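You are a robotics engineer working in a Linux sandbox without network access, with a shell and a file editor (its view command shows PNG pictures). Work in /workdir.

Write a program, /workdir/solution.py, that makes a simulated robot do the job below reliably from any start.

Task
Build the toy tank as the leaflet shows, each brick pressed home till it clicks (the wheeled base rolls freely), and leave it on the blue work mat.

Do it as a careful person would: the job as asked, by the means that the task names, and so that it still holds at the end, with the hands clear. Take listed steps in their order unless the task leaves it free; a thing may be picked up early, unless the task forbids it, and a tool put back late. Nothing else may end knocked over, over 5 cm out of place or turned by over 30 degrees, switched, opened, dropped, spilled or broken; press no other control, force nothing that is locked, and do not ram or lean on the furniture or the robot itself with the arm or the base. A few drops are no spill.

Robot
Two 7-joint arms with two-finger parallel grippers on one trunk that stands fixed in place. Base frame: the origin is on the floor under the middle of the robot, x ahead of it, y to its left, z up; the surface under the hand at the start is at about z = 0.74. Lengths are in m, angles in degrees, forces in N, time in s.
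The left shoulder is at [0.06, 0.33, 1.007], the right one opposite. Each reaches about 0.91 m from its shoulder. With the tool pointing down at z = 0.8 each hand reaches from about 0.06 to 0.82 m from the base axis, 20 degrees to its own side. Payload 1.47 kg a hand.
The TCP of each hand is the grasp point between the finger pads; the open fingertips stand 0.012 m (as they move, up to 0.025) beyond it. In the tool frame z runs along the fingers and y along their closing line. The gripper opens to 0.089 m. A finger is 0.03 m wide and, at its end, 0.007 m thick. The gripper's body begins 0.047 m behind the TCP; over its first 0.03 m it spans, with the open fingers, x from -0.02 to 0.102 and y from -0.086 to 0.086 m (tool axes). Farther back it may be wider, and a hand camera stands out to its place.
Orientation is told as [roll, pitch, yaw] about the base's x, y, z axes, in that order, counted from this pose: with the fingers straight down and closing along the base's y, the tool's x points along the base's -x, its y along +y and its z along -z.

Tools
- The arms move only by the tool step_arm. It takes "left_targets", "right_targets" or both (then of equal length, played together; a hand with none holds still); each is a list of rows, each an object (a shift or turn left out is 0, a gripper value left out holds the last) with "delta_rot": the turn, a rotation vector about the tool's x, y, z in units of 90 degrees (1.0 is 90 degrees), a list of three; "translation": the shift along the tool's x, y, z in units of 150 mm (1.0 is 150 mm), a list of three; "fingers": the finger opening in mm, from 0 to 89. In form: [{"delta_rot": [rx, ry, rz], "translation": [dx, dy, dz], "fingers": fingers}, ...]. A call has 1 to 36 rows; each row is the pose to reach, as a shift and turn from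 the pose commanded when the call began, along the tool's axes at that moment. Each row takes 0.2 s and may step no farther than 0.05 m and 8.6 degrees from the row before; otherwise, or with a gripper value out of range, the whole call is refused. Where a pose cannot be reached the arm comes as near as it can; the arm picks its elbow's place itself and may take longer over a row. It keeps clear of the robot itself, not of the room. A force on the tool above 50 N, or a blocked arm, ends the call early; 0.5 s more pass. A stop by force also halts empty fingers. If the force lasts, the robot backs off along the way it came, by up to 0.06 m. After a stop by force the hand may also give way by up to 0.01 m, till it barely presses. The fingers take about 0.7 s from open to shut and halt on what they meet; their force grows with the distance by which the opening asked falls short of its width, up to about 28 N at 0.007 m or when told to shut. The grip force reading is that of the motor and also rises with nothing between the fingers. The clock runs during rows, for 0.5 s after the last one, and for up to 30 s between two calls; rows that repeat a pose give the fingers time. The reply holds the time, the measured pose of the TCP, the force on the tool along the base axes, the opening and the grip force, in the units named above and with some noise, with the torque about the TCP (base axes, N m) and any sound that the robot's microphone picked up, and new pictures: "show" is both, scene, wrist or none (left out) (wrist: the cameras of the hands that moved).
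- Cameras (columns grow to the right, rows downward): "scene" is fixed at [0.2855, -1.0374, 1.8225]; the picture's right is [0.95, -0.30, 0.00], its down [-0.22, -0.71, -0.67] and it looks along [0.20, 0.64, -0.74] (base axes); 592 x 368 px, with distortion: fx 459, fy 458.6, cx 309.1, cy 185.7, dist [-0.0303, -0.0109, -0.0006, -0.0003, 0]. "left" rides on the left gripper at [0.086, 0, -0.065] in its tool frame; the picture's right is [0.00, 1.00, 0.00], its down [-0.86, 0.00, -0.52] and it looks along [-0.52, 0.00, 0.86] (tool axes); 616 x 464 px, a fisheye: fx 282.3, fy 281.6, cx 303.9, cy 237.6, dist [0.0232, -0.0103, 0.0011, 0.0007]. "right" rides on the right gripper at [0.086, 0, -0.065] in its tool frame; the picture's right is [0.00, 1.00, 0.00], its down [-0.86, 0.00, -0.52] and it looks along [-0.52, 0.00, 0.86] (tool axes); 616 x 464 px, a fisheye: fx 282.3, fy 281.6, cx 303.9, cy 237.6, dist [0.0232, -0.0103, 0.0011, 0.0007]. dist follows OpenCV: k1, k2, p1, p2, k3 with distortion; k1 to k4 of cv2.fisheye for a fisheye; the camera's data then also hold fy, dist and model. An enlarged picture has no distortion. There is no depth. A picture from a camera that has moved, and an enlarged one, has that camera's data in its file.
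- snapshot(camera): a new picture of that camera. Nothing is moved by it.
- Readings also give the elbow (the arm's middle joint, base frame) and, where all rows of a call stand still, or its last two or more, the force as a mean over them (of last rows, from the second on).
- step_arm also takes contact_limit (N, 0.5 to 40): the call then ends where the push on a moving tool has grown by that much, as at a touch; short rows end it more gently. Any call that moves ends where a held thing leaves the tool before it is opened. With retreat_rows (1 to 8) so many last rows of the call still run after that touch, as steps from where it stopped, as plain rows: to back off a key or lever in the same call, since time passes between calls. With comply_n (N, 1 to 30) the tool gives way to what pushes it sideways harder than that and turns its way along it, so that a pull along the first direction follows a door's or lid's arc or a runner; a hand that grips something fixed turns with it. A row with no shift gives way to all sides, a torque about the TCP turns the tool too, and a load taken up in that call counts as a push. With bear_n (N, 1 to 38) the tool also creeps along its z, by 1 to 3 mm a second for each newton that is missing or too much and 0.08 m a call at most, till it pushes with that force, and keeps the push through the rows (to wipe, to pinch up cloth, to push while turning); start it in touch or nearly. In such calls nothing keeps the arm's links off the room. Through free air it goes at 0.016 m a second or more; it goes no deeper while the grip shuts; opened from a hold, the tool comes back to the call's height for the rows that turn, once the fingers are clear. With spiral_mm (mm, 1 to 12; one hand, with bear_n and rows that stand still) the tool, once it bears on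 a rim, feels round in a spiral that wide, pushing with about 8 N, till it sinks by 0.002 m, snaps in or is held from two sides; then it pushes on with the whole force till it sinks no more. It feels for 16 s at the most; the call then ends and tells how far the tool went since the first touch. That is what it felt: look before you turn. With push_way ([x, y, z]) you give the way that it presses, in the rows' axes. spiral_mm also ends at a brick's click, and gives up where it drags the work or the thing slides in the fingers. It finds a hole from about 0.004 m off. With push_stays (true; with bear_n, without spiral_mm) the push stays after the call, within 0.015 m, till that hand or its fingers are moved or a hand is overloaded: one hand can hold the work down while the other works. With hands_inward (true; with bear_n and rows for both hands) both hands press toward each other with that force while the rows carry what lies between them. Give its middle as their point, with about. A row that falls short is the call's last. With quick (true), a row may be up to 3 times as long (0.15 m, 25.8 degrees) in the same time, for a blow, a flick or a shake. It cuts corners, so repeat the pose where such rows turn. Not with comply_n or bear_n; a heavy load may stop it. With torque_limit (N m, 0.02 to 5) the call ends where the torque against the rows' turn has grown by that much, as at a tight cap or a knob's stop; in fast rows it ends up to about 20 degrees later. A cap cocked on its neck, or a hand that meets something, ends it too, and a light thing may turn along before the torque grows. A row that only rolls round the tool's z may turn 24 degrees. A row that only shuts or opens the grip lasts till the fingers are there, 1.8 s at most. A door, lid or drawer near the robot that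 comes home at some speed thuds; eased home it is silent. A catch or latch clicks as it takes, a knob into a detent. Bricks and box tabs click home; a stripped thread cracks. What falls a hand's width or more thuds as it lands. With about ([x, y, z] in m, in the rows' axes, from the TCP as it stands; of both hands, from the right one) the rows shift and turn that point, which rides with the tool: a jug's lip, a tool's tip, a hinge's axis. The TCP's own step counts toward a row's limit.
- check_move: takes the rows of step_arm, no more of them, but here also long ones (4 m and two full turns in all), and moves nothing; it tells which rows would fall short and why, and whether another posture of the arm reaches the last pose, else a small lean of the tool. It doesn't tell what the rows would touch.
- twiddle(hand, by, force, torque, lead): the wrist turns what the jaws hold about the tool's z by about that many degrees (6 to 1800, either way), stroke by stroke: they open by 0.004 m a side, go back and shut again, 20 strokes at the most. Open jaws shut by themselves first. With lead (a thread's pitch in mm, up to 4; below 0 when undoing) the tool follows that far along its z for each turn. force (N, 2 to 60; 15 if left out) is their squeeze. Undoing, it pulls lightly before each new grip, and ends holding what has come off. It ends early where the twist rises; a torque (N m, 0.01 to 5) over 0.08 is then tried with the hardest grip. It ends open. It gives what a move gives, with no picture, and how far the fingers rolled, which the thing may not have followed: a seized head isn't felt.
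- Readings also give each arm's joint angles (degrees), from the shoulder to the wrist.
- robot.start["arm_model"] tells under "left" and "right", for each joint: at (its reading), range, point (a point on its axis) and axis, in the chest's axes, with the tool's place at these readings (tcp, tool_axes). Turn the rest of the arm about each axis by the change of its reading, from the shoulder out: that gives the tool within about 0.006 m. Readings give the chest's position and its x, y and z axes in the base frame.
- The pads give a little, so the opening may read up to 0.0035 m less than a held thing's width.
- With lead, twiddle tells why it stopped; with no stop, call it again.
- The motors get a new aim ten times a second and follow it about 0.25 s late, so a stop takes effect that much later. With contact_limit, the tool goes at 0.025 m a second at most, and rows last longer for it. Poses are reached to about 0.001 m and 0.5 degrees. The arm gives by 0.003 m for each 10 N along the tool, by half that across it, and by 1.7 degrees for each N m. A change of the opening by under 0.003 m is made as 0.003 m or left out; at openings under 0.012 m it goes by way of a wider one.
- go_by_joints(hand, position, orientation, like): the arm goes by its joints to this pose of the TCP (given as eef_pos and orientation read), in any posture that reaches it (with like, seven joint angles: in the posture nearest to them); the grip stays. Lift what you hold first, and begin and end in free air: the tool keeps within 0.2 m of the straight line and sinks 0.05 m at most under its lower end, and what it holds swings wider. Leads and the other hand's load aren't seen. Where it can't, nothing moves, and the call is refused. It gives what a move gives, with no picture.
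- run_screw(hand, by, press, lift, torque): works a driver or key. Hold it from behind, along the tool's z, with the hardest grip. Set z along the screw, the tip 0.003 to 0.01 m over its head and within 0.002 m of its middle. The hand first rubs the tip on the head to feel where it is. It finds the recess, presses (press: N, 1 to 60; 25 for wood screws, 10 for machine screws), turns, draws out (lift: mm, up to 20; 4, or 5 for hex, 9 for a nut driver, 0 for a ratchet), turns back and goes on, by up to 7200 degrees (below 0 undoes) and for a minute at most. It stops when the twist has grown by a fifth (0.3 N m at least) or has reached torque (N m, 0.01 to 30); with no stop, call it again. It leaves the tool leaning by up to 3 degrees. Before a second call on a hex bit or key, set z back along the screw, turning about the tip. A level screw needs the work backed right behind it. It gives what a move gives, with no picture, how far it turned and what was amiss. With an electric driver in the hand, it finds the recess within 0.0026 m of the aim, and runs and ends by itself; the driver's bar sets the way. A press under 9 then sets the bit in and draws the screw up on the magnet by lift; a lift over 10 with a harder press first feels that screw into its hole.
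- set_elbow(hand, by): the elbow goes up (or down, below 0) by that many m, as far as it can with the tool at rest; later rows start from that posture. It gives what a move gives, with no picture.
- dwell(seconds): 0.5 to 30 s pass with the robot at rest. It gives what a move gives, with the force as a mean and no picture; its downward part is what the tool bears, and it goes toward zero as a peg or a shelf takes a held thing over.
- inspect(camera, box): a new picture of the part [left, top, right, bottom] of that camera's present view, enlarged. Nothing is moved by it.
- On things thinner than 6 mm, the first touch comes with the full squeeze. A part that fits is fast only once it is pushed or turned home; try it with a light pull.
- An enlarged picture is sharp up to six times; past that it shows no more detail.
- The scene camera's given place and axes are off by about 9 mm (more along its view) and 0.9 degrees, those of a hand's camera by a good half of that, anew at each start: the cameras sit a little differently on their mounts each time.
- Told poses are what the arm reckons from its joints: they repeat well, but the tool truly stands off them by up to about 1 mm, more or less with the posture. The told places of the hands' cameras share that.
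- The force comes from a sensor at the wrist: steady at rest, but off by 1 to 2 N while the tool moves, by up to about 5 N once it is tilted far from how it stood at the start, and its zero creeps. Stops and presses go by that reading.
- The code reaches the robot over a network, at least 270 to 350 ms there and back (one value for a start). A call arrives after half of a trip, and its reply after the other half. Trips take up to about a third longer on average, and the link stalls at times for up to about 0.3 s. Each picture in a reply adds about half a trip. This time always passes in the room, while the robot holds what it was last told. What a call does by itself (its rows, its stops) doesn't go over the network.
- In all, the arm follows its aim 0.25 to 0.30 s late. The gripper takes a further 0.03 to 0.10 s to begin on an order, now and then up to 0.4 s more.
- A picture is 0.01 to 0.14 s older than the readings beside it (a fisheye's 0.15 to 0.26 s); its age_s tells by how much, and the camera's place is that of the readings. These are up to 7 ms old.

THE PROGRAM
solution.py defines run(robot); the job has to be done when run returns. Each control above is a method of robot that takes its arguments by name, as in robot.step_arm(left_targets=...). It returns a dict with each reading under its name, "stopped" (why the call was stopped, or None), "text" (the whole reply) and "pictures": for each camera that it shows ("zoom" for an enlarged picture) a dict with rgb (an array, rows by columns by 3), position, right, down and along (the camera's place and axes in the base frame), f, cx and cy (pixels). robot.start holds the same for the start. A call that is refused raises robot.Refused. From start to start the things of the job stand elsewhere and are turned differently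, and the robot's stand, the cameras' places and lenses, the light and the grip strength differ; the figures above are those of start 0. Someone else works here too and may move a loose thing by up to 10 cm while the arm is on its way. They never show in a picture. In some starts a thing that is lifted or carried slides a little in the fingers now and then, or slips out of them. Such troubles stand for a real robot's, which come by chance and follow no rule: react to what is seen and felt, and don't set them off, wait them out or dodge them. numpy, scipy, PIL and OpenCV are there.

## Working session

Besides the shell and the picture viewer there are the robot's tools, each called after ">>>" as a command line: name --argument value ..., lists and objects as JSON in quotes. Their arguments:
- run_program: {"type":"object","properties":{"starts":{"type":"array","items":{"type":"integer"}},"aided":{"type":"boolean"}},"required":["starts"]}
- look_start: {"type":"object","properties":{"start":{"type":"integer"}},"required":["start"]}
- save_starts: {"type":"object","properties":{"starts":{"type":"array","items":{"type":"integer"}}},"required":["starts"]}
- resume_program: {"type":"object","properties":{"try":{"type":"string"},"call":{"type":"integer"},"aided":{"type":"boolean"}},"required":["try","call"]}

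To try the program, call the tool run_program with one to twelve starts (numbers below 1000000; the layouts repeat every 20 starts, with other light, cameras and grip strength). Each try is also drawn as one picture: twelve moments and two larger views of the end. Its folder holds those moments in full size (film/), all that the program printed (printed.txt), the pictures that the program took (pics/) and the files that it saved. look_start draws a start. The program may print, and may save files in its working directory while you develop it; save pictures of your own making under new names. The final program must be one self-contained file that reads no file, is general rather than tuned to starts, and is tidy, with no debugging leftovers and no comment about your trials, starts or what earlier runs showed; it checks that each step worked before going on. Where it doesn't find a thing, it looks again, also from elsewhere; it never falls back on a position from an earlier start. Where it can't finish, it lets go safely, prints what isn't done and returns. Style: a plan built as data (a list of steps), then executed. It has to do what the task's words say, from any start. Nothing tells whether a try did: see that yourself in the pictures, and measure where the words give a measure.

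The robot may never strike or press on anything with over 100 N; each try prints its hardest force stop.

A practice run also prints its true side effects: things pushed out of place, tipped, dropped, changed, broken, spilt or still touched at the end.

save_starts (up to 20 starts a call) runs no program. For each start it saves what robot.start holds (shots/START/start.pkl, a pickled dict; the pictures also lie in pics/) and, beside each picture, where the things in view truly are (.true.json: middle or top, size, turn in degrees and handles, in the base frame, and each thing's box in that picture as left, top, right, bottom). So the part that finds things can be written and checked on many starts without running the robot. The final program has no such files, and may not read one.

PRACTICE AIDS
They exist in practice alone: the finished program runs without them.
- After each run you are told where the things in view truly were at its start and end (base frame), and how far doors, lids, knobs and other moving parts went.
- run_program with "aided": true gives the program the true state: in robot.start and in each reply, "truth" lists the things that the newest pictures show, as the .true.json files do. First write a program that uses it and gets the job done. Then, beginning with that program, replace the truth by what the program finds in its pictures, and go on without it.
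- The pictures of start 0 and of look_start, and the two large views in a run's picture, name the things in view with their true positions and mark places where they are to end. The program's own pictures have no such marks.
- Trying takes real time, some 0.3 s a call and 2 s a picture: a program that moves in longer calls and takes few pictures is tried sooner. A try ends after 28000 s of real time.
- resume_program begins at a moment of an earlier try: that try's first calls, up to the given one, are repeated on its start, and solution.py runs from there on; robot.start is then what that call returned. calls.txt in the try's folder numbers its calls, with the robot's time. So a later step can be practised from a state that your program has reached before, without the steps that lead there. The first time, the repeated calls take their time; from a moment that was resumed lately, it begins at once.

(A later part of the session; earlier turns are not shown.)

View /tmp/m_end073.png

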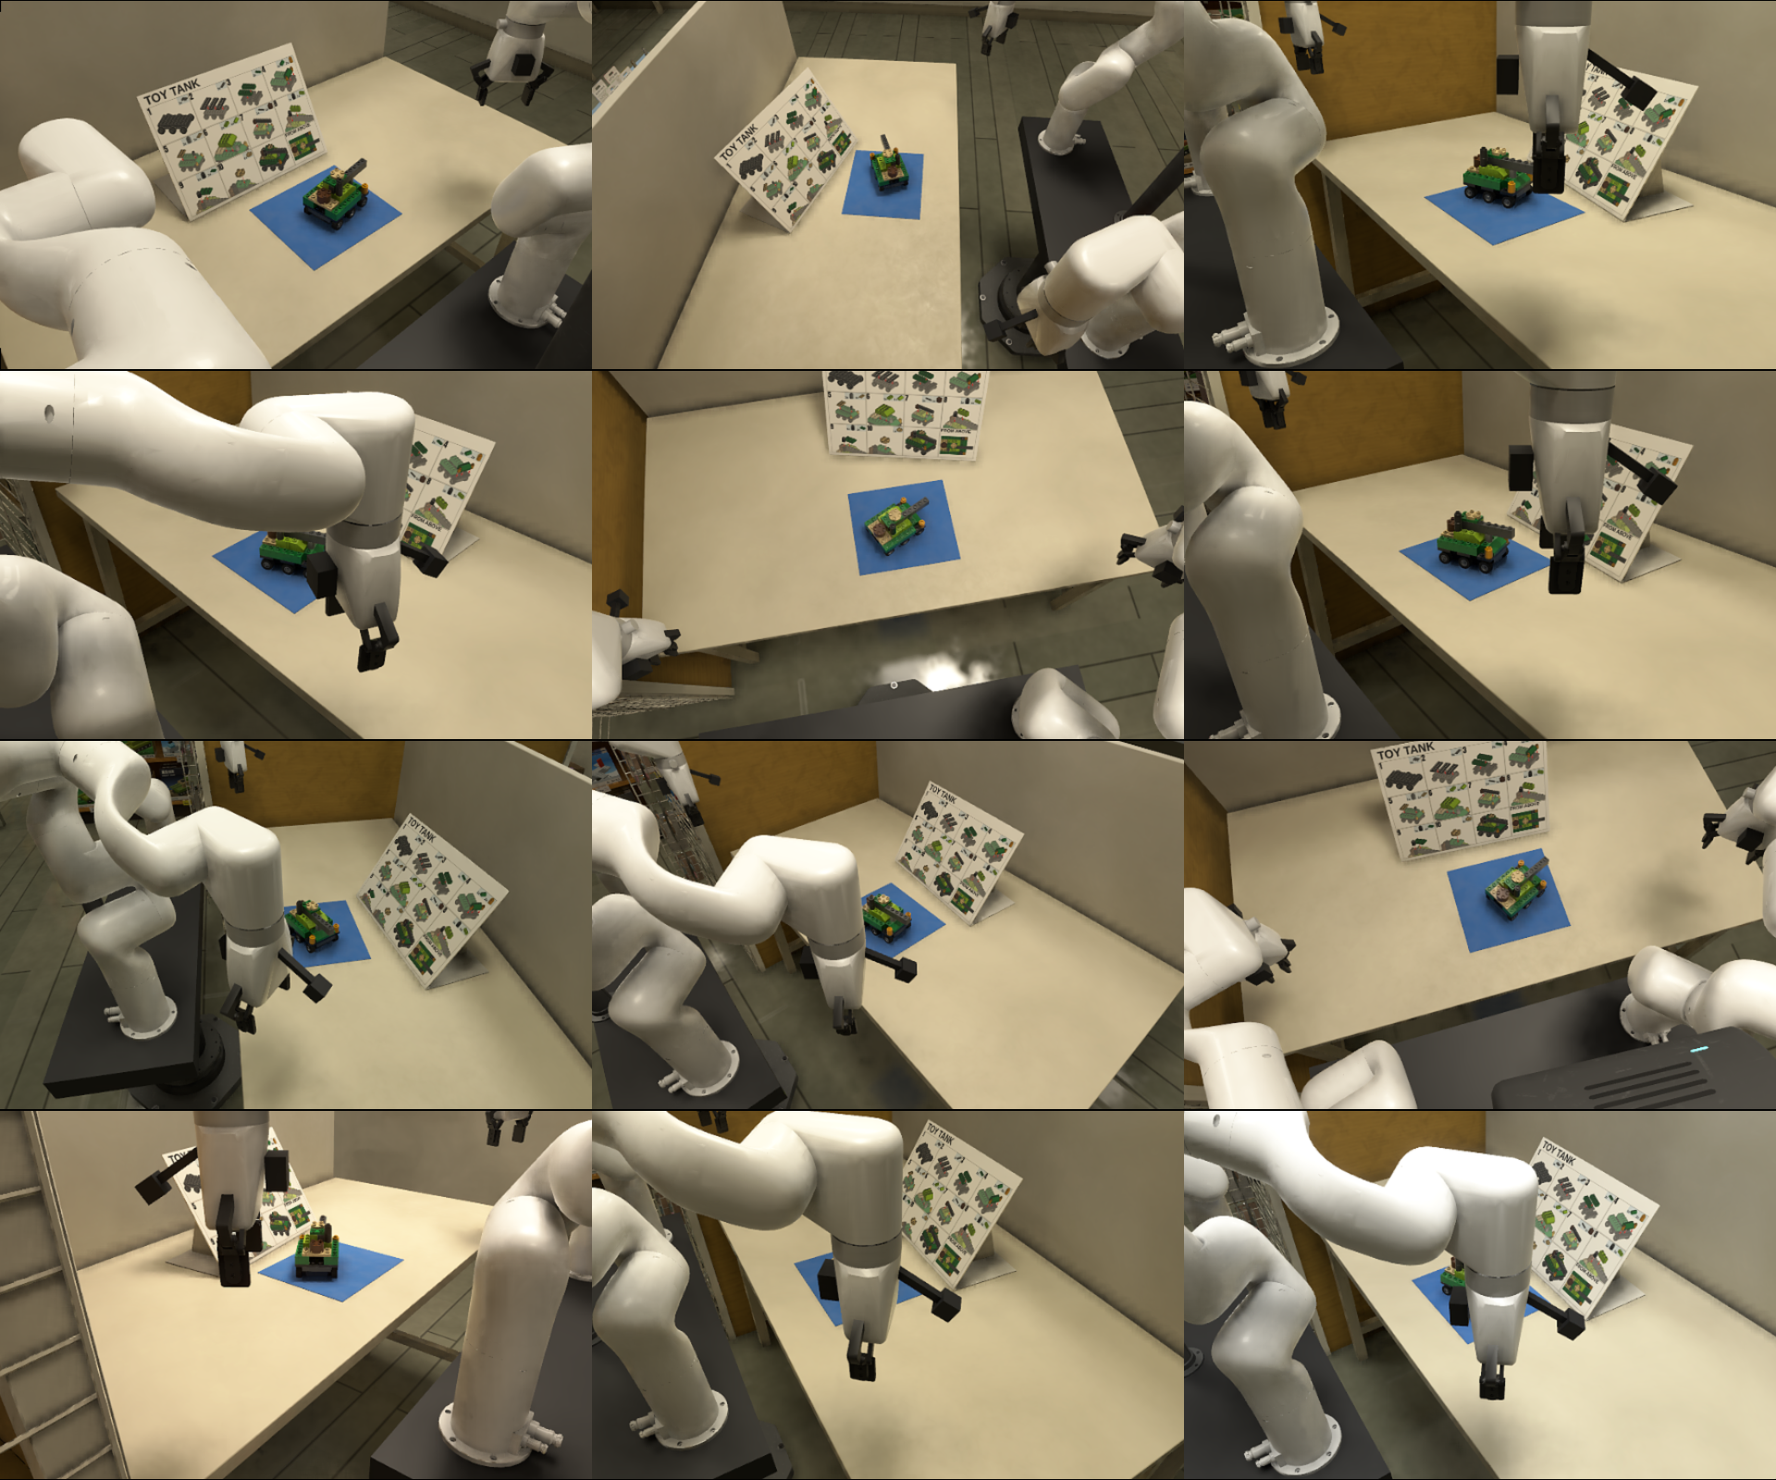

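```bash
cd /workdir; ls src dev; wc -l src/*.py
```

```text
dev:
arm.py
base.py
bias.py
build.py
cmp.py
colours.py
colours2.py
colours3.py
debug.py
ed.py
fk.py
geo.py
lg.sh
lt.sh
mc.py
mk.sh
mont.py
names.py
off.py
plan_sim.py
pushes.py
raw.py
rehunt.py
reid.py
sum.sh
t_128.py
t_base.py
t_bear.py
t_drop.py
t_elbow.py
t_first.py
t_go.py
t_lip.py
t_moved.py
t_noclick.py
t_off.py
t_peg.py
t_pop.py
t_slope.py
t_spiral.py
t_survey.py
t_tank.py
t_two.py
t_upto.py
t_vern.py
tries.py

src:
10_geometry.py
20_plan.py
30_vision.py
35_identify.py
40_arm.py
50_table.py
60_setup.py
70_handling.py
75_strays.py
80_build.py
   277 src/10_geometry.py
   115 src/20_plan.py
   285 src/30_vision.py
    85 src/35_identify.py
   375 src/40_arm.py
   177 src/50_table.py
   149 src/60_setup.py
   219 src/70_handling.py
   258 src/75_strays.py
   497 src/80_build.py
  2437 total
```

```bash
cd /workdir; cat dev/build.py; cat dev/t_go.py; cat dev/sum.sh; cat dev/ed.py; ls -dt runs/* | head -30
```

```text
"""build.py [final] [ck.pkl] [extra.py]: joins src/*.py into solution.py; 'final' strips the debug lines."""
import sys, glob, re, base64
final = 'final' in sys.argv[1:]
text = ''.join(open(f).read() for f in sorted(glob.glob('/workdir/src/*.py')))
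if final:
    text = re.sub(r'[^\n]*# DBG<.*?# DBG>\n', '', text, flags=re.S)
    text = re.sub(r'[^\n]*# DBG\n', '', text)
else:
    text += open('/workdir/dev/debug.py').read()
    for f in sys.argv[1:]:
        if f.endswith('.pkl'): text += '\nimport base64\nCK = base64.b64decode(%r)\n' % base64.b64encode(open(f, 'rb').read())
        else: text += '\n' + open(f).read()
compile(text, 'solution.py', 'exec')
open('/workdir/solution.py', 'w').write(text)
run_all = run
def run(robot):
    if 'CK' not in globals(): return run_all(robot)
    w, n = dbg_restore(robot)
    jobs = ([w.set_base] if n < 0 else []) + [partial(w.add, s) for s in PLAN[max(n, 0):]] + [w.finish]
    for job in jobs:
        t = w.attempt(job)
        if t: dbg_log('GAVE UP', t); return
#!/bin/bash
# sum.sh NNN: troubles of a batch
for d in /workdir/runs/$1_start*; do echo "== $(basename $d) last $(grep STEP $d/log.txt | tail -1 | cut -c1-50) $(tail -1 $d/log.txt | cut -c1-14)"
grep "TROUBLE\|GAVE\|LOST\|leant\|thud\|out of reach" $d/log.txt | grep -v "TROUBLE.*held thing" | sed 's/^\[\([0-9]*\)|[0-9]*\]/\1/; s/  */ /g; s/; the commanded.*//' | cut -c1-150 | head -${2:-8}; done
def sub(p,a,b,cnt=1):
    p='/workdir/src/'+p; s=open(p).read(); assert a in s,(p,a); open(p,'w').write(s.replace(a,b) if cnt==0 else s.replace(a,b,cnt))
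def between(p,a,b,new):
    p='/workdir/src/'+p; s=open(p).read(); i=s.index(a); j=s.index(b,i) if b else len(s); open(p,'w').write(s[:i]+new+s[j:])
runs/073_start132
runs/073_start144
runs/073_start136
runs/073_start135
runs/073_start137
runs/073_start138
runs/073_start139
runs/073_start134
runs/073_start148
runs/073_start153
runs/073_start142
runs/073_start131
runs/072_start128
runs/071_start128
runs/070_start128
runs/069_start128
runs/068_start128
runs/067_start128
runs/066_start128
runs/065_start128
runs/064_start128
runs/063_start128
runs/062_start124
runs/062_start128
runs/062_start127
runs/062_start126
runs/062_start129
runs/062_start122
runs/062_start121
runs/062_start133
```

```bash
cd /workdir; cat src/80_build.py
```

```text
# --------------------------------------------------------------------------------------- building

SIGHT_HEIGHT = 31.0
ON_WHEELS = (9, 9, 0.25, 0.02, 0.02, 3)
PUSHES, LIGHT_PUSHES = (4, 12, 20, 26, 32, 38), (4, 9)     # the light ones where the tank would tip over an axle
SHARES, FLUSH = (0, 0.5, -0.5), 1.6
DODGES = (0, 0), (0, 0), (0.6, 0), (-0.6, 0), (0, 0.5), (0, -0.5), (1.1, 0), (-1.1, 0)
TRIES = 8


class Builder(Finder):
    """Sets the base on the mat and presses the parts onto it."""

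    def __init__(self, robot):
        super().__init__(robot)
        self.tank = None
        self.done = []              # the steps whose parts are pressed on
        self.placed = None          # the step whose part is on its studs, but not yet known to be flush
        self.unheard = 0            # how many clicks did not come, however the parts were pressed

    def all_home(self):
        """Whether each part on the tank has clicked home, and again after each pop."""
        return self.link.home >= len(self.done) + bool(self.placed)

    def take_stock(self):
        self.survey()
        self.look_at_strange()

    def choose_site(self):
        """A place on the mat where the tank's wheels roll across the right arm's reach."""
        table, arm = self.table, self.right
        parts = [cKDTree(thing.outline()[:, :2]) for thing in table.things if thing.kind is not BASE]
        body = grid(np.linspace(-72, 72, 10), np.linspace(-48, 48, 7)).reshape(-1, 3)
        best = None
        for x, y, _ in grid(np.arange(-60, 31, 10), np.arange(-60, 61, 10)).reshape(-1, 3) + table.mat[:3, 3]:
            for side in (-90, 90):
                pose = frame((x, y, table.height + MAT_THICKNESS), arm.azimuth((x, y)) + side)
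                points = apply(pose, body)
                hands = [pose @ frame((along, 0, 55), yaw) for along in (-56, 56) for yaw in (0, -side + 180, 180)]
                margin = table.inside_mat(points).min()
                if margin > 8 and all(clearance(hand, WIDEST, table.leaflet) > 12 for hand in hands):
                    gaps = np.array([part.query(points[:, :2])[0].min() for part in parts])
                    crowding = 100 * (gaps < 15).sum() + 20 * (gaps < 60).sum()
                    cost = crowding + 0.5 * abs(arm.distance((x, y)) - EASY_REACH) - min(margin, 18)
                    if best is None or cost < best[0]:
                        best = cost, pose
        if best is None:
            raise Trouble('there is no room on the mat')
        table.site = Thing(tank_after(PLAN), best[1])
        dbg_log('site', table.site.xy - table.mat[:2, 3], yaw_of(best[1]), self.right.distance(table.site.xy), best[0])  # DBG

    def in_the_way(self):
        """The loose parts that lie on the site, or that the tank would shut in."""
        table = self.table
        outline = table.site.outline()
        site = cKDTree(outline[:, :2])
        found = []
        for thing in table.parts():
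            gap = site.query(thing.outline()[:, :2])[0].min()
            if thing.kind is not BASE and (gap < 15 or gap < 110 and not any(
                    best_grasp(arm, thing, any_grips(thing.kind), outline) for arm in (self.right, self.left))):
                found.append(thing)
        return found

    def grips_for(self, step):
        """The step's grips with which the right hand reaches the part's place on the tank."""
        slot = (self.tank or self.table.site).pose @ step.slot
        grips = [Grip(step.kind, step.across, step.offset, step.tips, turn) for turn in (0, 180)]
        grips = [grip for grip in grips if abs(self.right.posture(slot @ grip.hand())[1] - 180) < 140
                 and clearance(slot @ grip.hand(), grip.width + 10, self.table.leaflet) > 0]
        if not grips:
            raise Trouble(f'the hand does not reach the place of the {step.kind.name}')
        return grips

    def clear_site(self):
        for _ in range(8):
            for thing in self.in_the_way()[:1]:
                self.shift(thing, self.grips_for(next(step for step in PLAN if step.kind is thing.kind)))

    def set_base(self):
        """Makes room on the mat, and sets the wheeled base there."""
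        table, arm = self.table, self.right
        self.choose_site()
        self.clear_site()
        self.fetch(any_grips(BASE))
        poses = [table.site.pose, table.site.pose @ frame(yaw=180)]
        pose = min(poses, key=lambda pose: abs(arm.posture(pose @ inv(arm.load.pose))[1] - arm.posture(arm.aim)[1]))
        self.tank = Thing(tank_after([]), self.put_down(arm, pose).pose @ inv(pose) @ table.site.pose)
        table.things.append(self.tank)
        table.stock[0] = self.tank.kind

    def view_of(self, step):
        """A picture of the tank, with the step's place on it in the middle."""
        middle = 0.6 * step.slot[:3, 3] + (0, 0, 0.4 * DECK_HEIGHT + 10)
        return self.right.closeup(apply(self.tank.pose, middle), 80)

    def sight(self, step):
        """Finds the tank, and the part in the hand, in one picture."""
        load, hand = self.right.load, self.right.pose
        view = self.view_of(step)
        self.find_load(view)
        self.find_tank(view, [(hand @ load.pose, load.shape)])
        dbg_draw(view, [(hand @ load.pose, load.shape), (self.tank.pose, self.tank.shape)], 'sight')  # DBG

    def find_load(self, view):
        """Finds the part in the fingers: where it was before or, if it has slid, higher or lower and leaning."""
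        load, hand = self.right.load, view.hand
        blockers = [(self.tank.pose, self.tank.shape)]
        twist = 0.02 if load.kind.peg else 3 if load.kind.round else 0.5

        def fit(pitch, sideways, slides, prior):
            shifts = np.array(list(product(np.arange(-sideways, sideways + 0.1, 0.75), [0], slides)))
            leaning = hand @ about(load.pose, (0, 0, 0, 0, pitch, 0))
            start = inv(hand) @ view.search([leaning], load.shape, shifts @ hand[:3, :3].T, blockers)
            x, share = adjust([(view, load.shape, blockers, lambda x: (view.camera, hand @ about(start, x)))], prior)
            return share, about(start, x)

        unmoved = fit(0, 4.5, [0], (3, 1, 0.25, 0.3, 1.5, twist))
        sideways, prior = (0, 0.3) if load.kind.round else (3, 2)
        slid = max((fit(pitch, sideways, range(-11, 7), (prior, 1, 3, 0.3, 3, twist)) for pitch in range(-9, 10, 3)),
                   key=lambda result: result[0])
        for share, pose in (unmoved, slid): dbg_log('  load', pose[:3, 3] - load.pose[:3, 3], params(pose @ inv(load.pose))[3:], share)  # DBG
        lead = -0.08 if abs(unmoved[1][0, 3] - load.pose[0, 3]) > 1.8 else 0.2 if load.kind.peg else 0.08
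        share, pose = slid if slid[0] > unmoved[0] + lead else unmoved
        if share < FAIR_FIT:
            raise Trouble(f'the {load.kind.name} sits askew in the fingers')
        load.pose = pose

    def find_tank(self, view, blockers=()):
        """Finds the tank, which may have rolled some way."""
        tank = self.tank
        blockers = [*blockers, *self.table.neighbours(tank.xy, tank)]
        shifts = grid(np.arange(-40, 40.1, 1), np.arange(-5, 5.1, 1)).reshape(-1, 3) @ tank.pose[:3, :3].T
        poses = [tank.pose @ frame(yaw=turn) for turn in (0, -1.5, 1.5, -3, 3)]
        pose = view.search(poses, tank.shape, shifts, blockers)
        level = self.table.stands_level(tank)
        pose, share = view.refine(pose, tank.shape, ON_WHEELS if level else ON_RIM, blockers)
        dbg_log('  tank', params(inv(tank.pose) @ pose), share)  # DBG
        if share < 0.5:
            self.table.lose(tank)
            raise Trouble('the tank is not where it was', tank.xy)
        tank.pose = frame((*pose[:2, 3], self.table.ground(pose[:2, 3])), yaw_of(pose)) if level else pose

    def hand_at(self, step, shift):
        """The hand's pose that holds the part at this shift from its place on the tank."""
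        return self.tank.pose @ step.slot @ frame(shift) @ inv(self.right.load.pose)

    def miss(self, step):
        """Where the held part is, from its place on the tank."""
        return params(inv(self.tank.pose @ step.slot) @ self.right.pose @ self.right.load.pose)

    def line_up(self, step, dodge):
        """Lowers the part to just over its studs, and tells whether the way was free."""
        arm, top = self.right, max(step.rests)
        lead = 0.25 * step.ledge, 0.35 * arm.inward() @ self.tank.pose[:3, 1]
        aim = (inv(self.tank.pose) @ arm.aim)[:2, :2] @ dodge + lead
        aside = np.add(aim, np.multiply(step.side, 1.5))
        for height in (22, 14, top + 3):
            if not arm.grope(self.hand_at(step, (*aside, height))):
                dbg_log('  early touch', self.miss(step))  # DBG
                return False
            dbg_log('    lower', self.miss(step), arm.force)  # DBG
        arm.grope(self.hand_at(step, (*aim, top + 2)))
        dbg_log('    lined', self.miss(step), arm.force)  # DBG
        return True

    def seat(self, step):
        """Presses the held part onto its studs, and tells whether it went onto them."""
        arm = self.right
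        across = self.tank.pose[:3, 1] * np.sign(arm.inward() @ self.tank.pose[:3, 1])
        presses = (TOUCH_FORCE, None), (TOUCH_FORCE, 2.4 * across), (0.7 * step.force, None), (step.force, None)
        heights = []
        for force, sway in presses:
            arm.bear(force, sway)
            heights.append(self.miss(step)[2])
            dbg_log('    bear', force, self.miss(step), arm.force @ self.tank.pose[:3, :3], int(self.all_home()))  # DBG
            if self.all_home() or heights[-1] < -3:
                break
        arm.ease()
        dbg_log('  eased', self.miss(step), arm.force @ self.tank.pose[:3, :3])  # DBG
        if self.all_home():
            return True
        if heights[0] - heights[-1] < 0.4 + 0.03 * step.force:
            if self.holds_fast(step):
                return True
            felt = min((rest - 0.1 - 0.012 * step.force - heights[-1] for rest in step.rests), key=abs)
            arm.load.pose = raised(arm.load.pose, felt)
            return False
        self.sight(step)
        dbg_log('  seen', self.miss(step))  # DBG
        return self.miss(step)[2] < 3.2 and norm(self.miss(step)[:2]) < 1.8 or self.holds_fast(step)

    def holds_fast(self, step):
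        """Tries the held part with a light pull. If the tank comes up with it, that is set down again."""
        arm, tank, down = self.right, self.tank, self.right.aim
        arm.move(raised(down, 6), step=2)
        view = self.view_of(step)
        blockers = [(arm.pose @ arm.load.pose, arm.load.shape)]
        shifts = np.array(list(product(np.arange(-4, 4.1), np.arange(-4, 4.1), range(7)))) @ tank.pose[:3, :3].T
        pose = view.search([tank.pose @ frame(pitch=pitch) for pitch in (0, -2, 2)], tank.shape, shifts, blockers)
        pose, share = view.refine(pose, tank.shape, (9, 9, 5, 2, 3, 3), blockers)
        rise = (pose @ step.slot - tank.pose @ step.slot)[2, 3]
        dbg_log('  pull', rise, params(inv(tank.pose) @ pose), share)  # DBG
        if rise < 2.7 and share > FAIR_FIT:
            return False
        arm.move(down, step=2)
        return True

    def insert(self, step):
        """Puts the held part on its studs and lets go."""
        arm = self.right
        above = (*np.multiply(step.side, 3), SIGHT_HEIGHT)
        self.go(arm, self.hand_at(step, above))
        dbg_checkpoint(self, PLAN.index(step), 'h%02d' % PLAN.index(step))  # DBG
        for dodge in DODGES:
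            self.sight(step)
            self.link.home = min(self.link.home, len(self.done))
            if self.line_up(step, dodge):
                self.placed = step
                if self.seat(step):
                    arm.load = None
                    if not step.kind.peg:
                        self.roll_back()
                    arm.grip(arm.opening + 9)
                    arm.move(raised(arm.aim, 32))
                    return
                self.placed = None
            arm.move(raised(arm.aim, 6), self.hand_at(step, above))
        raise Trouble(f'the {step.kind.name} did not find its studs')

    def roll_back(self):
        """Rolls the tank, by the part just put on, back to its site if it has strayed and the way is free."""
        arm, tank = self.right, self.tank
        ahead = tank.pose[:2, 0]
        way = ahead * ((self.table.site.xy - tank.xy) @ ahead)
        others = cKDTree(self.table.obstacles(tank)[:, :2])
        gap = min(others.query(tank.outline()[:, :2] + share * way)[0].min() for share in (0.3, 0.6, 1))
        if norm(way) > 8 and gap > 4:
            dbg_log('  roll back', way)  # DBG
            arm.move(shifted(arm.aim, way), step=4)
            tank.pose = shifted(tank.pose, way)

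    def look_at_placed(self, step):
        """Finds the part that was just put on the tank. Returns it as it stands, which may be above its place."""
        tank, shape = self.tank, step.kind.shape
        view = self.right.closeup((tank.pose @ step.slot)[:3, 3], 80)
        self.find_tank(view, [(tank.pose @ step.slot, shape)])
        slot, blockers = tank.pose @ step.slot, [(tank.pose, tank.shape)]
        pose = view.search([slot], shape, np.outer(np.arange(-1, 6, 0.5), (0, 0, 1)), blockers)
        pose, share = view.refine(pose, shape, (0.02, 0.02, 3, 1, 1, 0.02), blockers)
        dbg_log('  check', params(inv(slot) @ pose), share)  # DBG
        dbg_draw(view, [(pose, shape), (tank.pose, tank.shape)], 'check')  # DBG
        if share < FAIR_FIT:
            self.give_up_on(step, 'is not in its place')
        return Thing(step.kind, pose)

    def give_up_on(self, step, why):
        """Counts a part that was put on the tank as dropped there."""
        self.placed = None
        place = self.table.dropped[step.kind] = (self.tank.pose @ step.slot)[:2, 3]
        raise Trouble(f'the {step.kind.name} {why}', place)

    def pressing(self, step, share):
        """The hand's pose with the shut fingertips on a part's studs, that share of the way toward an end.
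        On a slope they lean, so as to bear on the front of its one row of studs."""
        axis, end = step.kind.half.argmax(), step.kind.half.max() - PITCH / 2
        spot = np.r_[step.press, step.kind.height + STUD_HEIGHT]
        spot[axis] = np.interp(share, (-1, 0, 1), (-end, spot[axis], end))
        top = self.tank.pose @ step.slot @ frame(spot, pitch=4 * step.kind.sloped)
        hands = [top @ frame((0, 0, finger_depth(0)), yaw_of(grip.hand())) for grip in self.grips_for(step)]
        return min(hands, key=lambda hand: abs(wrap(yaw_of(hand) - yaw_of(self.right.aim))))

    def push_home(self, step, share):
        """Presses on a part ever harder until all is home. Tells whether it felt flush with its place."""
        arm, hand = self.right, self.pressing(step, share)
        self.go(arm, raised(hand, 14), 0)
        arm.grip(0)
        arm.move(raised(hand, 6))
        for force in LIGHT_PUSHES if step.slot[0, 3] > 50 else PUSHES:
            arm.bear(force)
            proud = arm.pose[2, 3] - hand[2, 3]
            dbg_log('    push', force, params(inv(hand) @ arm.pose), arm.force @ self.tank.pose[:3, :3], int(self.all_home()))  # DBG
            if self.all_home() and proud < FLUSH or proud < -4:
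                break
        arm.ease()
        arm.move(raised(arm.aim, 8), step=2)
        arm.move(raised(hand, 30))
        return abs(proud) < FLUSH

    def put_on(self, step):
        """Fetches a part, puts it on its studs and presses it home."""
        arm, table = self.right, self.table
        if self.placed:
            self.go(arm, raised(self.pressing(step, 0), 30), 50)
        else:
            if not arm.load:
                self.bring_back()
                self.fetch(self.grips_for(step))
                self.tank = self.find(self.tank.kind)
            self.insert(step)
        felt_flush = False
        for share in (*SHARES, None):
            part = self.look_at_placed(step)
            if (part.pose - self.tank.pose @ step.slot)[2, 3] < FLUSH and (self.all_home() or felt_flush):
                break
            if share is None:
                table.things.append(part)
                self.give_up_on(step, 'did not go home')
            felt_flush = self.push_home(step, share)
            arm.grip(50)
        self.placed = None
        self.done.append(step)
        table.stock.remove(step.kind)
        table.stock[0] = self.tank.kind = tank_after(self.done)

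    def firm_up(self):
        """While a click is missing, presses again on the parts whose studs are free, the newest first."""
        for step, share in product(reversed(self.done), SHARES):
            if self.all_home():
                return
            hand = self.pressing(step, share)
            if clearance(raised(hand, 2), 0, self.tank.outline()) > 1.5:
                dbg_log('firm up', step.kind.name, share)  # DBG
                self.go(self.right, raised(hand, LOOK_HEIGHT), 0)
                self.find_tank(self.view_of(step))
                self.push_home(step, share)
        dbg_log('UNHEARD', len(self.done) - self.link.home)  # DBG
        self.unheard += max(len(self.done) - self.link.home, 0)
        self.link.home = len(self.done)

    def add(self, step):
        dbg_log('STEP', PLAN.index(step), step.kind.name)  # DBG
        self.tank = self.find(self.tank.kind)
        if step not in self.done:
            self.put_on(step)
        self.firm_up()

    def on_mat(self):
        return self.table.inside_mat(self.tank.feet()).min() > 0

    def reach_down(self, kind, pose, hold, width):
        """Takes hold of the tank, or of a part on it, which is at this pose in the tank's frame."""
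        arm, tank = self.right, self.tank
        self.go(arm, raised(tank.pose @ pose @ hold, LOOK_HEIGHT), width + 9)
        self.find_tank(arm.closeup(apply(tank.pose, (0, 0, 50)), 90))
        hand = tank.pose @ pose @ hold
        arm.move(raised(hand, 30))
        if not arm.grope(hand) and arm.pose[2, 3] > hand[2, 3] + 2.5:
            raise Trouble(f'the fingers did not get down beside the {kind.name}', tank.xy)
        self.take_hold(arm, kind, hand, hold, width)

    def bring_back(self):
        """Carries the tank back to its site if it has been moved, and there is something to hold it by."""
        arm, table, site = self.right, self.table, self.table.site
        off = params(inv(self.tank.pose) @ site.pose)
        if self.on_mat() and abs(off[1]) < 30 and abs(wrap(off[5], 180)) < 20:
            return
        if abs(off[5]) > 90:
            site.pose = site.pose @ frame(yaw=180)
        self.clear_site()
        tank = self.tank = self.find(self.tank.kind)
        holds = [(grip.hand(), grip.width) for grip in any_grips(BASE)]
        for step, turn in product(reversed(self.done), (0, 180)):
            if not step.kind.peg:
                grip = Grip(step.kind, step.across, step.offset, step.tips + 1, turn)
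                holds.append((step.slot @ grip.hand(), grip.width))
        for hold, width in holds:
            hands = tank.pose @ hold, site.pose @ hold
            if (all(map(arm.reaches, hands)) and clearance(hands[0], width + 9, table.obstacles()) > 0.9
                    and clearance(hands[1], width + 9, table.obstacles(tank)) > 3):
                dbg_log('bring back', off, params(hold), width)  # DBG
                self.reach_down(tank.kind, frame(), hold, width)
                table.things.remove(tank)
                arm.move(raised(arm.aim, CARRY_HEIGHT))
                self.tank = self.put_down(arm, site.pose)
                table.things.append(self.tank)
                return

    def finish(self):
        """Makes sure that the tank stands on the mat with each part home, and takes the hand away."""
        self.tank = self.find(self.tank.kind)
        self.firm_up()
        self.look_at(self.tank.xy)
        self.tank = self.find(self.tank.kind)
        if not self.on_mat():
            self.bring_back()
            raise Trouble('the tank was not on the mat')
        self.park(self.right)
        if not self.all_home():
            raise Trouble('a part popped loose')

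    def free_hand(self, arm):
        """Lifts a hand clear, and sets down what it holds. A part that is on its studs is left there."""
        table = self.table
        arm.ease()
        if arm.load and arm.opening < 8:
            dbg_log('LOST', arm.load.kind.name, arm.pose[:3, 3], 'after', arm.link.reply['time'] - DBG['gripped'][0], arm.pose[:3, 3] - DBG['gripped'][1], 'to tank', self.tank and norm(self.tank.xy - arm.pose[:2, 3]))  # DBG
            table.dropped[arm.load.kind], arm.load = arm.pose[:2, 3], None
        if arm.load and self.placed:
            arm.load = None
            arm.grip(arm.opening + 9)
        arm.move(raised(arm.aim, np.clip(table.height + 150 - arm.aim[2, 3], 0, 55)))
        if arm.load:
            self.set_aside(arm)

    def let_go(self, arm):
        """Frees a hand. If its part cannot be carried off, that is lowered and let go where it is."""
        for _ in range(3):
            with suppress(Trouble):
                self.free_hand(arm)
                if arm.failed_trips < 2:
                    return
        if arm.load:
            arm.touch((arm.aim[2, 3] - self.table.height, 4))
            self.table.dropped[arm.load.kind], arm.load = arm.pose[:2, 3], None
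            arm.grip(arm.opening + 12)
            self.free_hand(arm)
        else:
            arm.unwind()

    def regrip(self, thing):
        """Tells whether a dropped part lies at its place. If so it is taken up again, or left where it sticks."""
        arm, kind = self.right, thing.kind
        if self.tank is None or [step.kind for step in PLAN[len(self.done):][:1]] != [kind]:
            return False
        step, self.tank = PLAN[len(self.done)], self.find(self.tank.kind)
        off = inv(self.tank.pose @ step.slot) @ thing.pose
        twist = 0 if kind.peg else wrap(yaw_of(off), kind.period)
        if norm(off[:2, 3]) > 3 or off[2, 3] > 8 or tilt_of(off) > 6 or abs(twist) > 5:
            return False
        dbg_log('regrip', params(off))  # DBG
        grip = self.grips_for(step)[0]
        self.table.things = [other for other in self.table.things if other is not thing]
        self.reach_down(kind, step.slot @ frame(off[:3, 3], twist), grip.hand(), grip.width)
        del self.table.dropped[kind]
        self.placed = step
        if self.holds_fast(step):
            self.free_hand(arm)
        else:
            self.placed = None
            arm.move(raised(arm.aim, SIGHT_HEIGHT - 10))
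        return True

    def recover(self, trouble):
        """Frees the hands after a trouble, looks at where it happened, and gathers what was dropped."""
        for arm in list(self.out):
            self.let_go(arm)
        for place in [place for place in (trouble.place, *self.table.dropped.values()) if place is not None]:
            self.look_at(place)
        for kind in list(self.table.dropped):
            if not self.regrip(self.find(kind)):
                self.standing(kind)

    def attempt(self, job):
        """Does a job, and tries again after each trouble. Returns the last trouble if it is not done."""
        trouble = None
        for _ in range(TRIES):
            try:
                if trouble:
                    self.recover(trouble)
                job()
                return None
            except Trouble as new:
                if isinstance(trouble, Missing) and isinstance(new, Missing):
                    break
                trouble = new
            except (ValueError, IndexError, cv2.error) as error:
                dbg_log('ERROR', __import__('traceback').format_exc())  # DBG
                trouble = Trouble(f'a picture could not be made out ({error})')
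            dbg_log('TROUBLE', trouble)  # DBG
        return trouble


def run(robot):
    builder = Builder(robot)
    jobs = [('find the table, the mat and the leaflet', builder.get_bearings),
            ('find the parts', builder.take_stock),
            ('set the wheeled base on the mat', builder.set_base),
            *[(f'press on a {step.kind.name} (picture {step.panel})', partial(builder.add, step)) for step in PLAN],
            ('leave the tank on the mat', builder.finish)]
    for number, (_, job) in enumerate(jobs):
        dbg_checkpoint(builder, number - 3) if number > 1 else None  # DBG
        trouble = builder.attempt(job)
        if trouble:
            for arm in list(builder.out):
                with suppress(Trouble):
                    builder.let_go(arm)
                    builder.park(arm)
            print(f'Stopped, because {trouble}. Not done:', *[what for what, _ in jobs[number:]], sep='\n  ')
            dbg_log('GAVE UP', trouble)  # DBG
            return
    if builder.unheard:
        print(f'The tank stands on the mat with all parts flush. Clicks that were not heard: {builder.unheard}.')
    else:
        print(f'The tank stands on the mat, and all {len(PLAN)} parts clicked home.')
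```

```bash
cd /workdir; cat src/20_plan.py; cat dev/debug.py
```

```text
# ------------------------------------------------------------------------------------------- plan

BASE = Kind('wheeled base', 'dark', wheeled_base, 8, 4, 5)
BLACK_PLATE = Kind('black 2x6 plate', 'dark', brick, 2, 6, 1)
GREEN_BRICK = Kind('green 2x6 brick', 'green', brick, 6, 2, 3)
GREEN_SLOPE = Kind('green slope', 'green', sloped_brick, 2, 4, 3)
YELLOW_PEG = Kind('yellow round brick', 'yellow', round_brick, 1, 1, 3)
GREY_PEG = Kind('grey round brick', 'grey', round_brick, 1, 1, 3)
BLACK_PEG = Kind('black round brick', 'black', round_brick, 1, 1, 3)
BEIGE_PLATE = Kind('beige 2x4 plate', 'beige', brick, 2, 4, 1)
LIME_SLOPE = Kind('light green slope', 'lime', sloped_brick, 2, 4, 3)
LIME_BRICK = Kind('light green 2x4 brick', 'lime', brick, 2, 4, 3)
BARREL = Kind('dark grey 1x8 brick', 'dark', brick, 8, 1, 3)
BROWN_DRUM = Kind('brown round brick', 'brown', round_brick, 2, 2, 3)
LIME_BAR = Kind('light green 1x3 brick', 'lime', brick, 3, 1, 3)
GREEN_PLATE = Kind('green 2x3 plate', 'green', brick, 3, 2, 1)
BEIGE_DISC = Kind('beige round plate', 'beige', round_brick, 2, 2, 1)


@dataclass(frozen=True)
class Step:
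    panel: int                  # the leaflet's picture
    kind: Kind
    at: tuple                   # the part's middle, in studs from the tank's rear right corner
    level: int                  # plate heights over the deck
    studs: int                  # how many studs it goes onto
    across: str                 # the tank's axis along which the fingers close
    offset: float = 0.0         # the fingers' middle from the part's, along the other axis
    tips: float = 5.5           # the fingertips' height over the part's underside
    side: tuple = (0, 0)        # the free side to come from, where the part goes against another
    ledge: bool = False         # whether the part behind it offers a rim, one plate high, to get caught on
    press: tuple = (0, 0)       # where the shut fingers press on it, from its middle

    @property
    def slot(self):
        """The part's pose in the tank's frame."""
        return frame(((self.at[0] - 4) * PITCH, (self.at[1] - 3) * PITCH, DECK_HEIGHT + self.level * LEVEL))

    @property
    def rests(self):
        """The heights at which the part may rest while it is not lined up."""
        return (STUD_HEIGHT, LEVEL) if self.ledge else (STUD_HEIGHT,)

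    @property
    def force(self):
        """A push that is enough to send the part home."""
        return 5.0 + 3.0 * self.studs


PLAN = [
    Step(2, BLACK_PLATE, (4, 3), 0, 8, 'x', tips=2.5),
    Step(2, BLACK_PLATE, (1, 3), 0, 8, 'x', tips=2.5, press=(1.2, 0)),
    Step(2, BLACK_PLATE, (7, 3), 0, 8, 'x', tips=2.5, press=(-1.2, 0)),
    Step(3, GREEN_BRICK, (3, 1), 1, 8, 'y', offset=-6),
    Step(3, GREEN_BRICK, (3, 5), 1, 8, 'y', offset=-6),
    Step(4, GREEN_SLOPE, (7, 3), 1, 8, 'y', offset=2.5, side=(1, 0), press=(-8, 0)),
    Step(4, YELLOW_PEG, (7.5, 0.5), 1, 1, 'x', offset=-10, side=(0, -1), press=(0, -10)),
    Step(4, YELLOW_PEG, (7.5, 5.5), 1, 1, 'x', offset=10, side=(0, 1), press=(0, 10)),
    Step(5, GREY_PEG, (6.5, 2.5), 4, 1, 'x'),
    Step(5, BEIGE_PLATE, (1, 3), 4, 4, 'x', tips=1.0, press=(1.2, 0)),
    Step(6, LIME_SLOPE, (5, 3), 4, 4, 'y', offset=-4, side=(-1, 0), press=(-8, 0)),
    Step(6, LIME_BRICK, (3, 3), 4, 4, 'y', side=(-1, 0), ledge=True),
    Step(7, BROWN_DRUM, (1, 3), 5, 4, 'y', offset=-3, side=(-1, 0), press=(-3, 0)),
    Step(7, BARREL, (6, 2.5), 7, 4, 'y', offset=-28, ledge=True, press=(-28, 0)),
    Step(8, BLACK_PEG, (2.5, 1.5), 7, 1, 'x', offset=-10, side=(0, -1), press=(0, -10)),
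    Step(8, LIME_BAR, (3.5, 3.5), 7, 3, 'x', offset=10, tips=12.0, side=(0, 1), press=(0, 10)),
    Step(9, GREEN_PLATE, (3.5, 3), 10, 6, 'y', offset=7, tips=1.0),
    Step(9, BLACK_PEG, (2.5, 1.5), 10, 1, 'x', offset=-10, side=(0, -1), press=(0, -10)),
    Step(10, BEIGE_DISC, (4, 3), 11, 4, 'y', offset=3, tips=1.0),
]


def tank_after(steps):
    """The tank as it stands after these steps."""
    tank = copy(BASE)
    tank.name, tank.colour, tank.model, tank.period, tank.is_tank = 'tank', None, None, 360, True
    for step in steps:
        tank.shape = tank.shape.joined(step.kind.shape, step.slot)
    return tank


class Trouble(Exception):
    """A step didn't work; it is tried again after a fresh look at the place, if one is given."""

    def __init__(self, what, place=None):
        super().__init__(what)
        self.place = place


class Missing(Trouble):
    """A thing was looked for everywhere, in vain."""


@dataclass(eq=False)
class Thing:
    """A part or the tank, and where it is."""
    kind: Kind
    pose: np.ndarray

    @property
    def shape(self):
        return self.kind.shape

    @property
    def xy(self):
        return self.pose[:2, 3]

    def outline(self):
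        return apply(self.pose, self.shape.outline())

    def feet(self):
        points = self.shape.outline()
        return apply(self.pose, points[points[:, 2] < 0.5])


import pickle, time
np.set_printoptions(precision=2, suppress=True, linewidth=200)
DBG = dict(log=None, n=0, pics=[], t0=time.time(), link=None)
def dbg_log(*a):
    if DBG['log'] is None: DBG['log'] = open('log.txt', 'w')
    t = DBG['link'].reply['time'] if DBG['link'] else 0
    print('[%.0f|%.0f]' % (t, time.time() - DBG['t0']), *[('%.2f' % x if isinstance(x, float) else x) for x in a], file=DBG['log'], flush=True)
def dbg_reply(arm, reply):
    DBG['link'] = arm.link
    extra = [l for l in reply['text'].split('\n') if l and not l.startswith(('left_', 'right_', 'chest', 'time', 'right joints allow', 'left joints allow'))]
    extra = [l for l in extra if 'grown by' not in l and not l.startswith('stops so far')]
    if extra: dbg_log('  reply', arm.side, ' | '.join(extra)[:300])
    if 'out of reach' in reply['text'] or DBG.get('joints'): dbg_log('  joints', np.array(reply[arm.side + '_joint angles']), params(arm.pose), 'twist', arm.posture(arm.pose)[1], np.array(reply[arm.side + '_elbow']) * 1000)
def dbg_picture(arm, what, picture, hand, a, b):
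    DBG['n'] += 1
    p = dict(picture); p['rgb'] = cv2.imencode('.png', p['rgb'])[1]
    pickle.dump(dict(side=arm.side, what=what, picture=p, hand=hand, mount=arm.mount, opening=arm.opening, a=a, b=b, t=arm.link.reply['time'], joints=arm.link.reply[arm.side + '_joint angles']), open('p%03d.pkl' % DBG['n'], 'wb'))
def dbg_guess(kind, pose, merit, score, share, shown, light):
    dbg_log('    guess', DBG['n'], kind.name, pose[:3, 3], 'merit %.0f score %.2f share %.2f shown %.0f' % (merit, score, share, shown))
def dbg_found(view, thing):
    dbg_log('  found', DBG['n'], thing and (thing.kind.name, thing.pose[:3, 3], round(yaw_of(thing.pose), 1)))
def dbg_draw(view, items, name):
    im = np.ascontiguousarray((255 * (view.rgb / 255.) ** 0.6).astype(np.uint8))
    for i, (pose, shape) in enumerate(items):
        others = [it for j, it in enumerate(items) if j != i]
        for u in view.edges(pose, shape, others)[1]:
            cv2.circle(im, tuple(np.round(u * 16).astype(int).tolist()), 9, ((255, 0, 0), (0, 255, 255), (255, 0, 255))[i % 3], -1, cv2.LINE_AA, 4)
    cv2.imwrite('v%03d_%s.jpg' % (DBG['n'], name), im[..., ::-1], [cv2.IMWRITE_JPEG_QUALITY, 93])
def dbg_overview(o, table):
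    im = np.clip(o.colours, 0, 255).astype(np.uint8); im[~o.seen] //= 3
    for m, c in ((o.top, (0, 255, 0)), (o.mat, (0, 255, 255))):
        cv2.drawContours(im, cv2.findContours(m.astype(np.uint8), cv2.RETR_LIST, cv2.CHAIN_APPROX_NONE)[0], -1, c, 1)
    for P, c in [(table.leaflet, (255, 0, 255)), (table.strange, (255, 0, 0))] + [(apply(t.pose, t.kind.footprint), (255, 255, 0)) for t in table.things]:
        for u in o.cells(P): cv2.circle(im, tuple(u.round().astype(int).tolist()), 1, c, -1)
    cv2.imwrite('o%03d.jpg' % DBG['n'], im[::-1, ::-1, ::-1])
def dbg_checkpoint(w, n, name=None):
    T = w.table; pack = lambda t: t and (t.kind.name, t.pose)
    pickle.dump(dict(table={**T.__dict__, 'things': [pack(t) for t in T.things], 'stock': None, 'dropped': {}, 'site': pack(T.site)}, n=n, calls=DBG['calls'],
                     arms={a.side: {k: v for k, v in a.__dict__.items() if k not in ('link', 'load', 'parked')} | dict(load=pack(a.load), out=a in w.out) for a in (w.left, w.right)}),
                open('ck%d.pkl' % DBG['calls'], 'wb'))
    dbg_log('CHECKPOINT', name or n, 'call', DBG['calls'])
def dbg_restore(robot):
    st = pickle.loads(CK); n = st['n']; K = {k.name: k for k in [BASE] + [s.kind for s in PLAN]}; K['tank'] = tank_after(PLAN[:max(n, 0)]); un = lambda p: p and Thing(K[p[0]], p[1])
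    w = Builder.__new__(Builder); w.link = Link(robot); w.out = set(); DBG['link'] = w.link; DBG['calls'] = st['calls']
    for side, d in st['arms'].items():
        a = Arm.__new__(Arm); a.neighbour = np.array([320., 480 * (-1 if side == 'left' else 1)]); a.shunned = []; a.__dict__.update(d); a.link = w.link; a.load = un(d['load']); a.failed_trips = 0; a.parked = {side + '_eef_pos': [0.32, 0.545 * (1 if side == 'left' else -1), 1.0], side + '_orientation': [0, 0, 140 * (-1 if side == 'left' else 1)], side + '_joint angles': [0, -18, 30 * (1 if side == 'left' else -1), 127, 0, 69, 0]}; setattr(w, side, a)
        if d['out']: w.out.add(a)
    T = w.table = Table(); stock = T.stock; T.__dict__.update(st['table'])
    if 'loose' in st['table']: T.things = T.loose + ([('tank', T.tank[1])] if T.tank else []); del T.loose, T.tank
    T.things = [un(p) for p in T.things]; T.site = T.site and Thing(tank_after(PLAN), T.site[1])
    T.stock = stock if n < 0 else [K['tank']] + [s.kind for s in PLAN[n:]]
    w.tank = next((t for t in T.things if t.kind is K['tank']), None); w.placed = None; w.done = PLAN[:max(n, 0)]; w.link.home = max(n, 0); w.unheard = 0; T.dropped = {}
    if 'left_eef_pos' not in w.link.reply: w.link.call('dwell', seconds=0.5)
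    return w, n
def dbg_hunt(table, kind, xy):
    pickle.dump(dict(table={**table.__dict__, 'things': [(t.kind.name, t.pose) for t in table.things], 'stock': len(table.stock), 'dropped': {}, 'site': None}, kind=kind.name, xy=xy, n=DBG['n']), open('h%03d.pkl' % DBG['n'], 'wb'))
```

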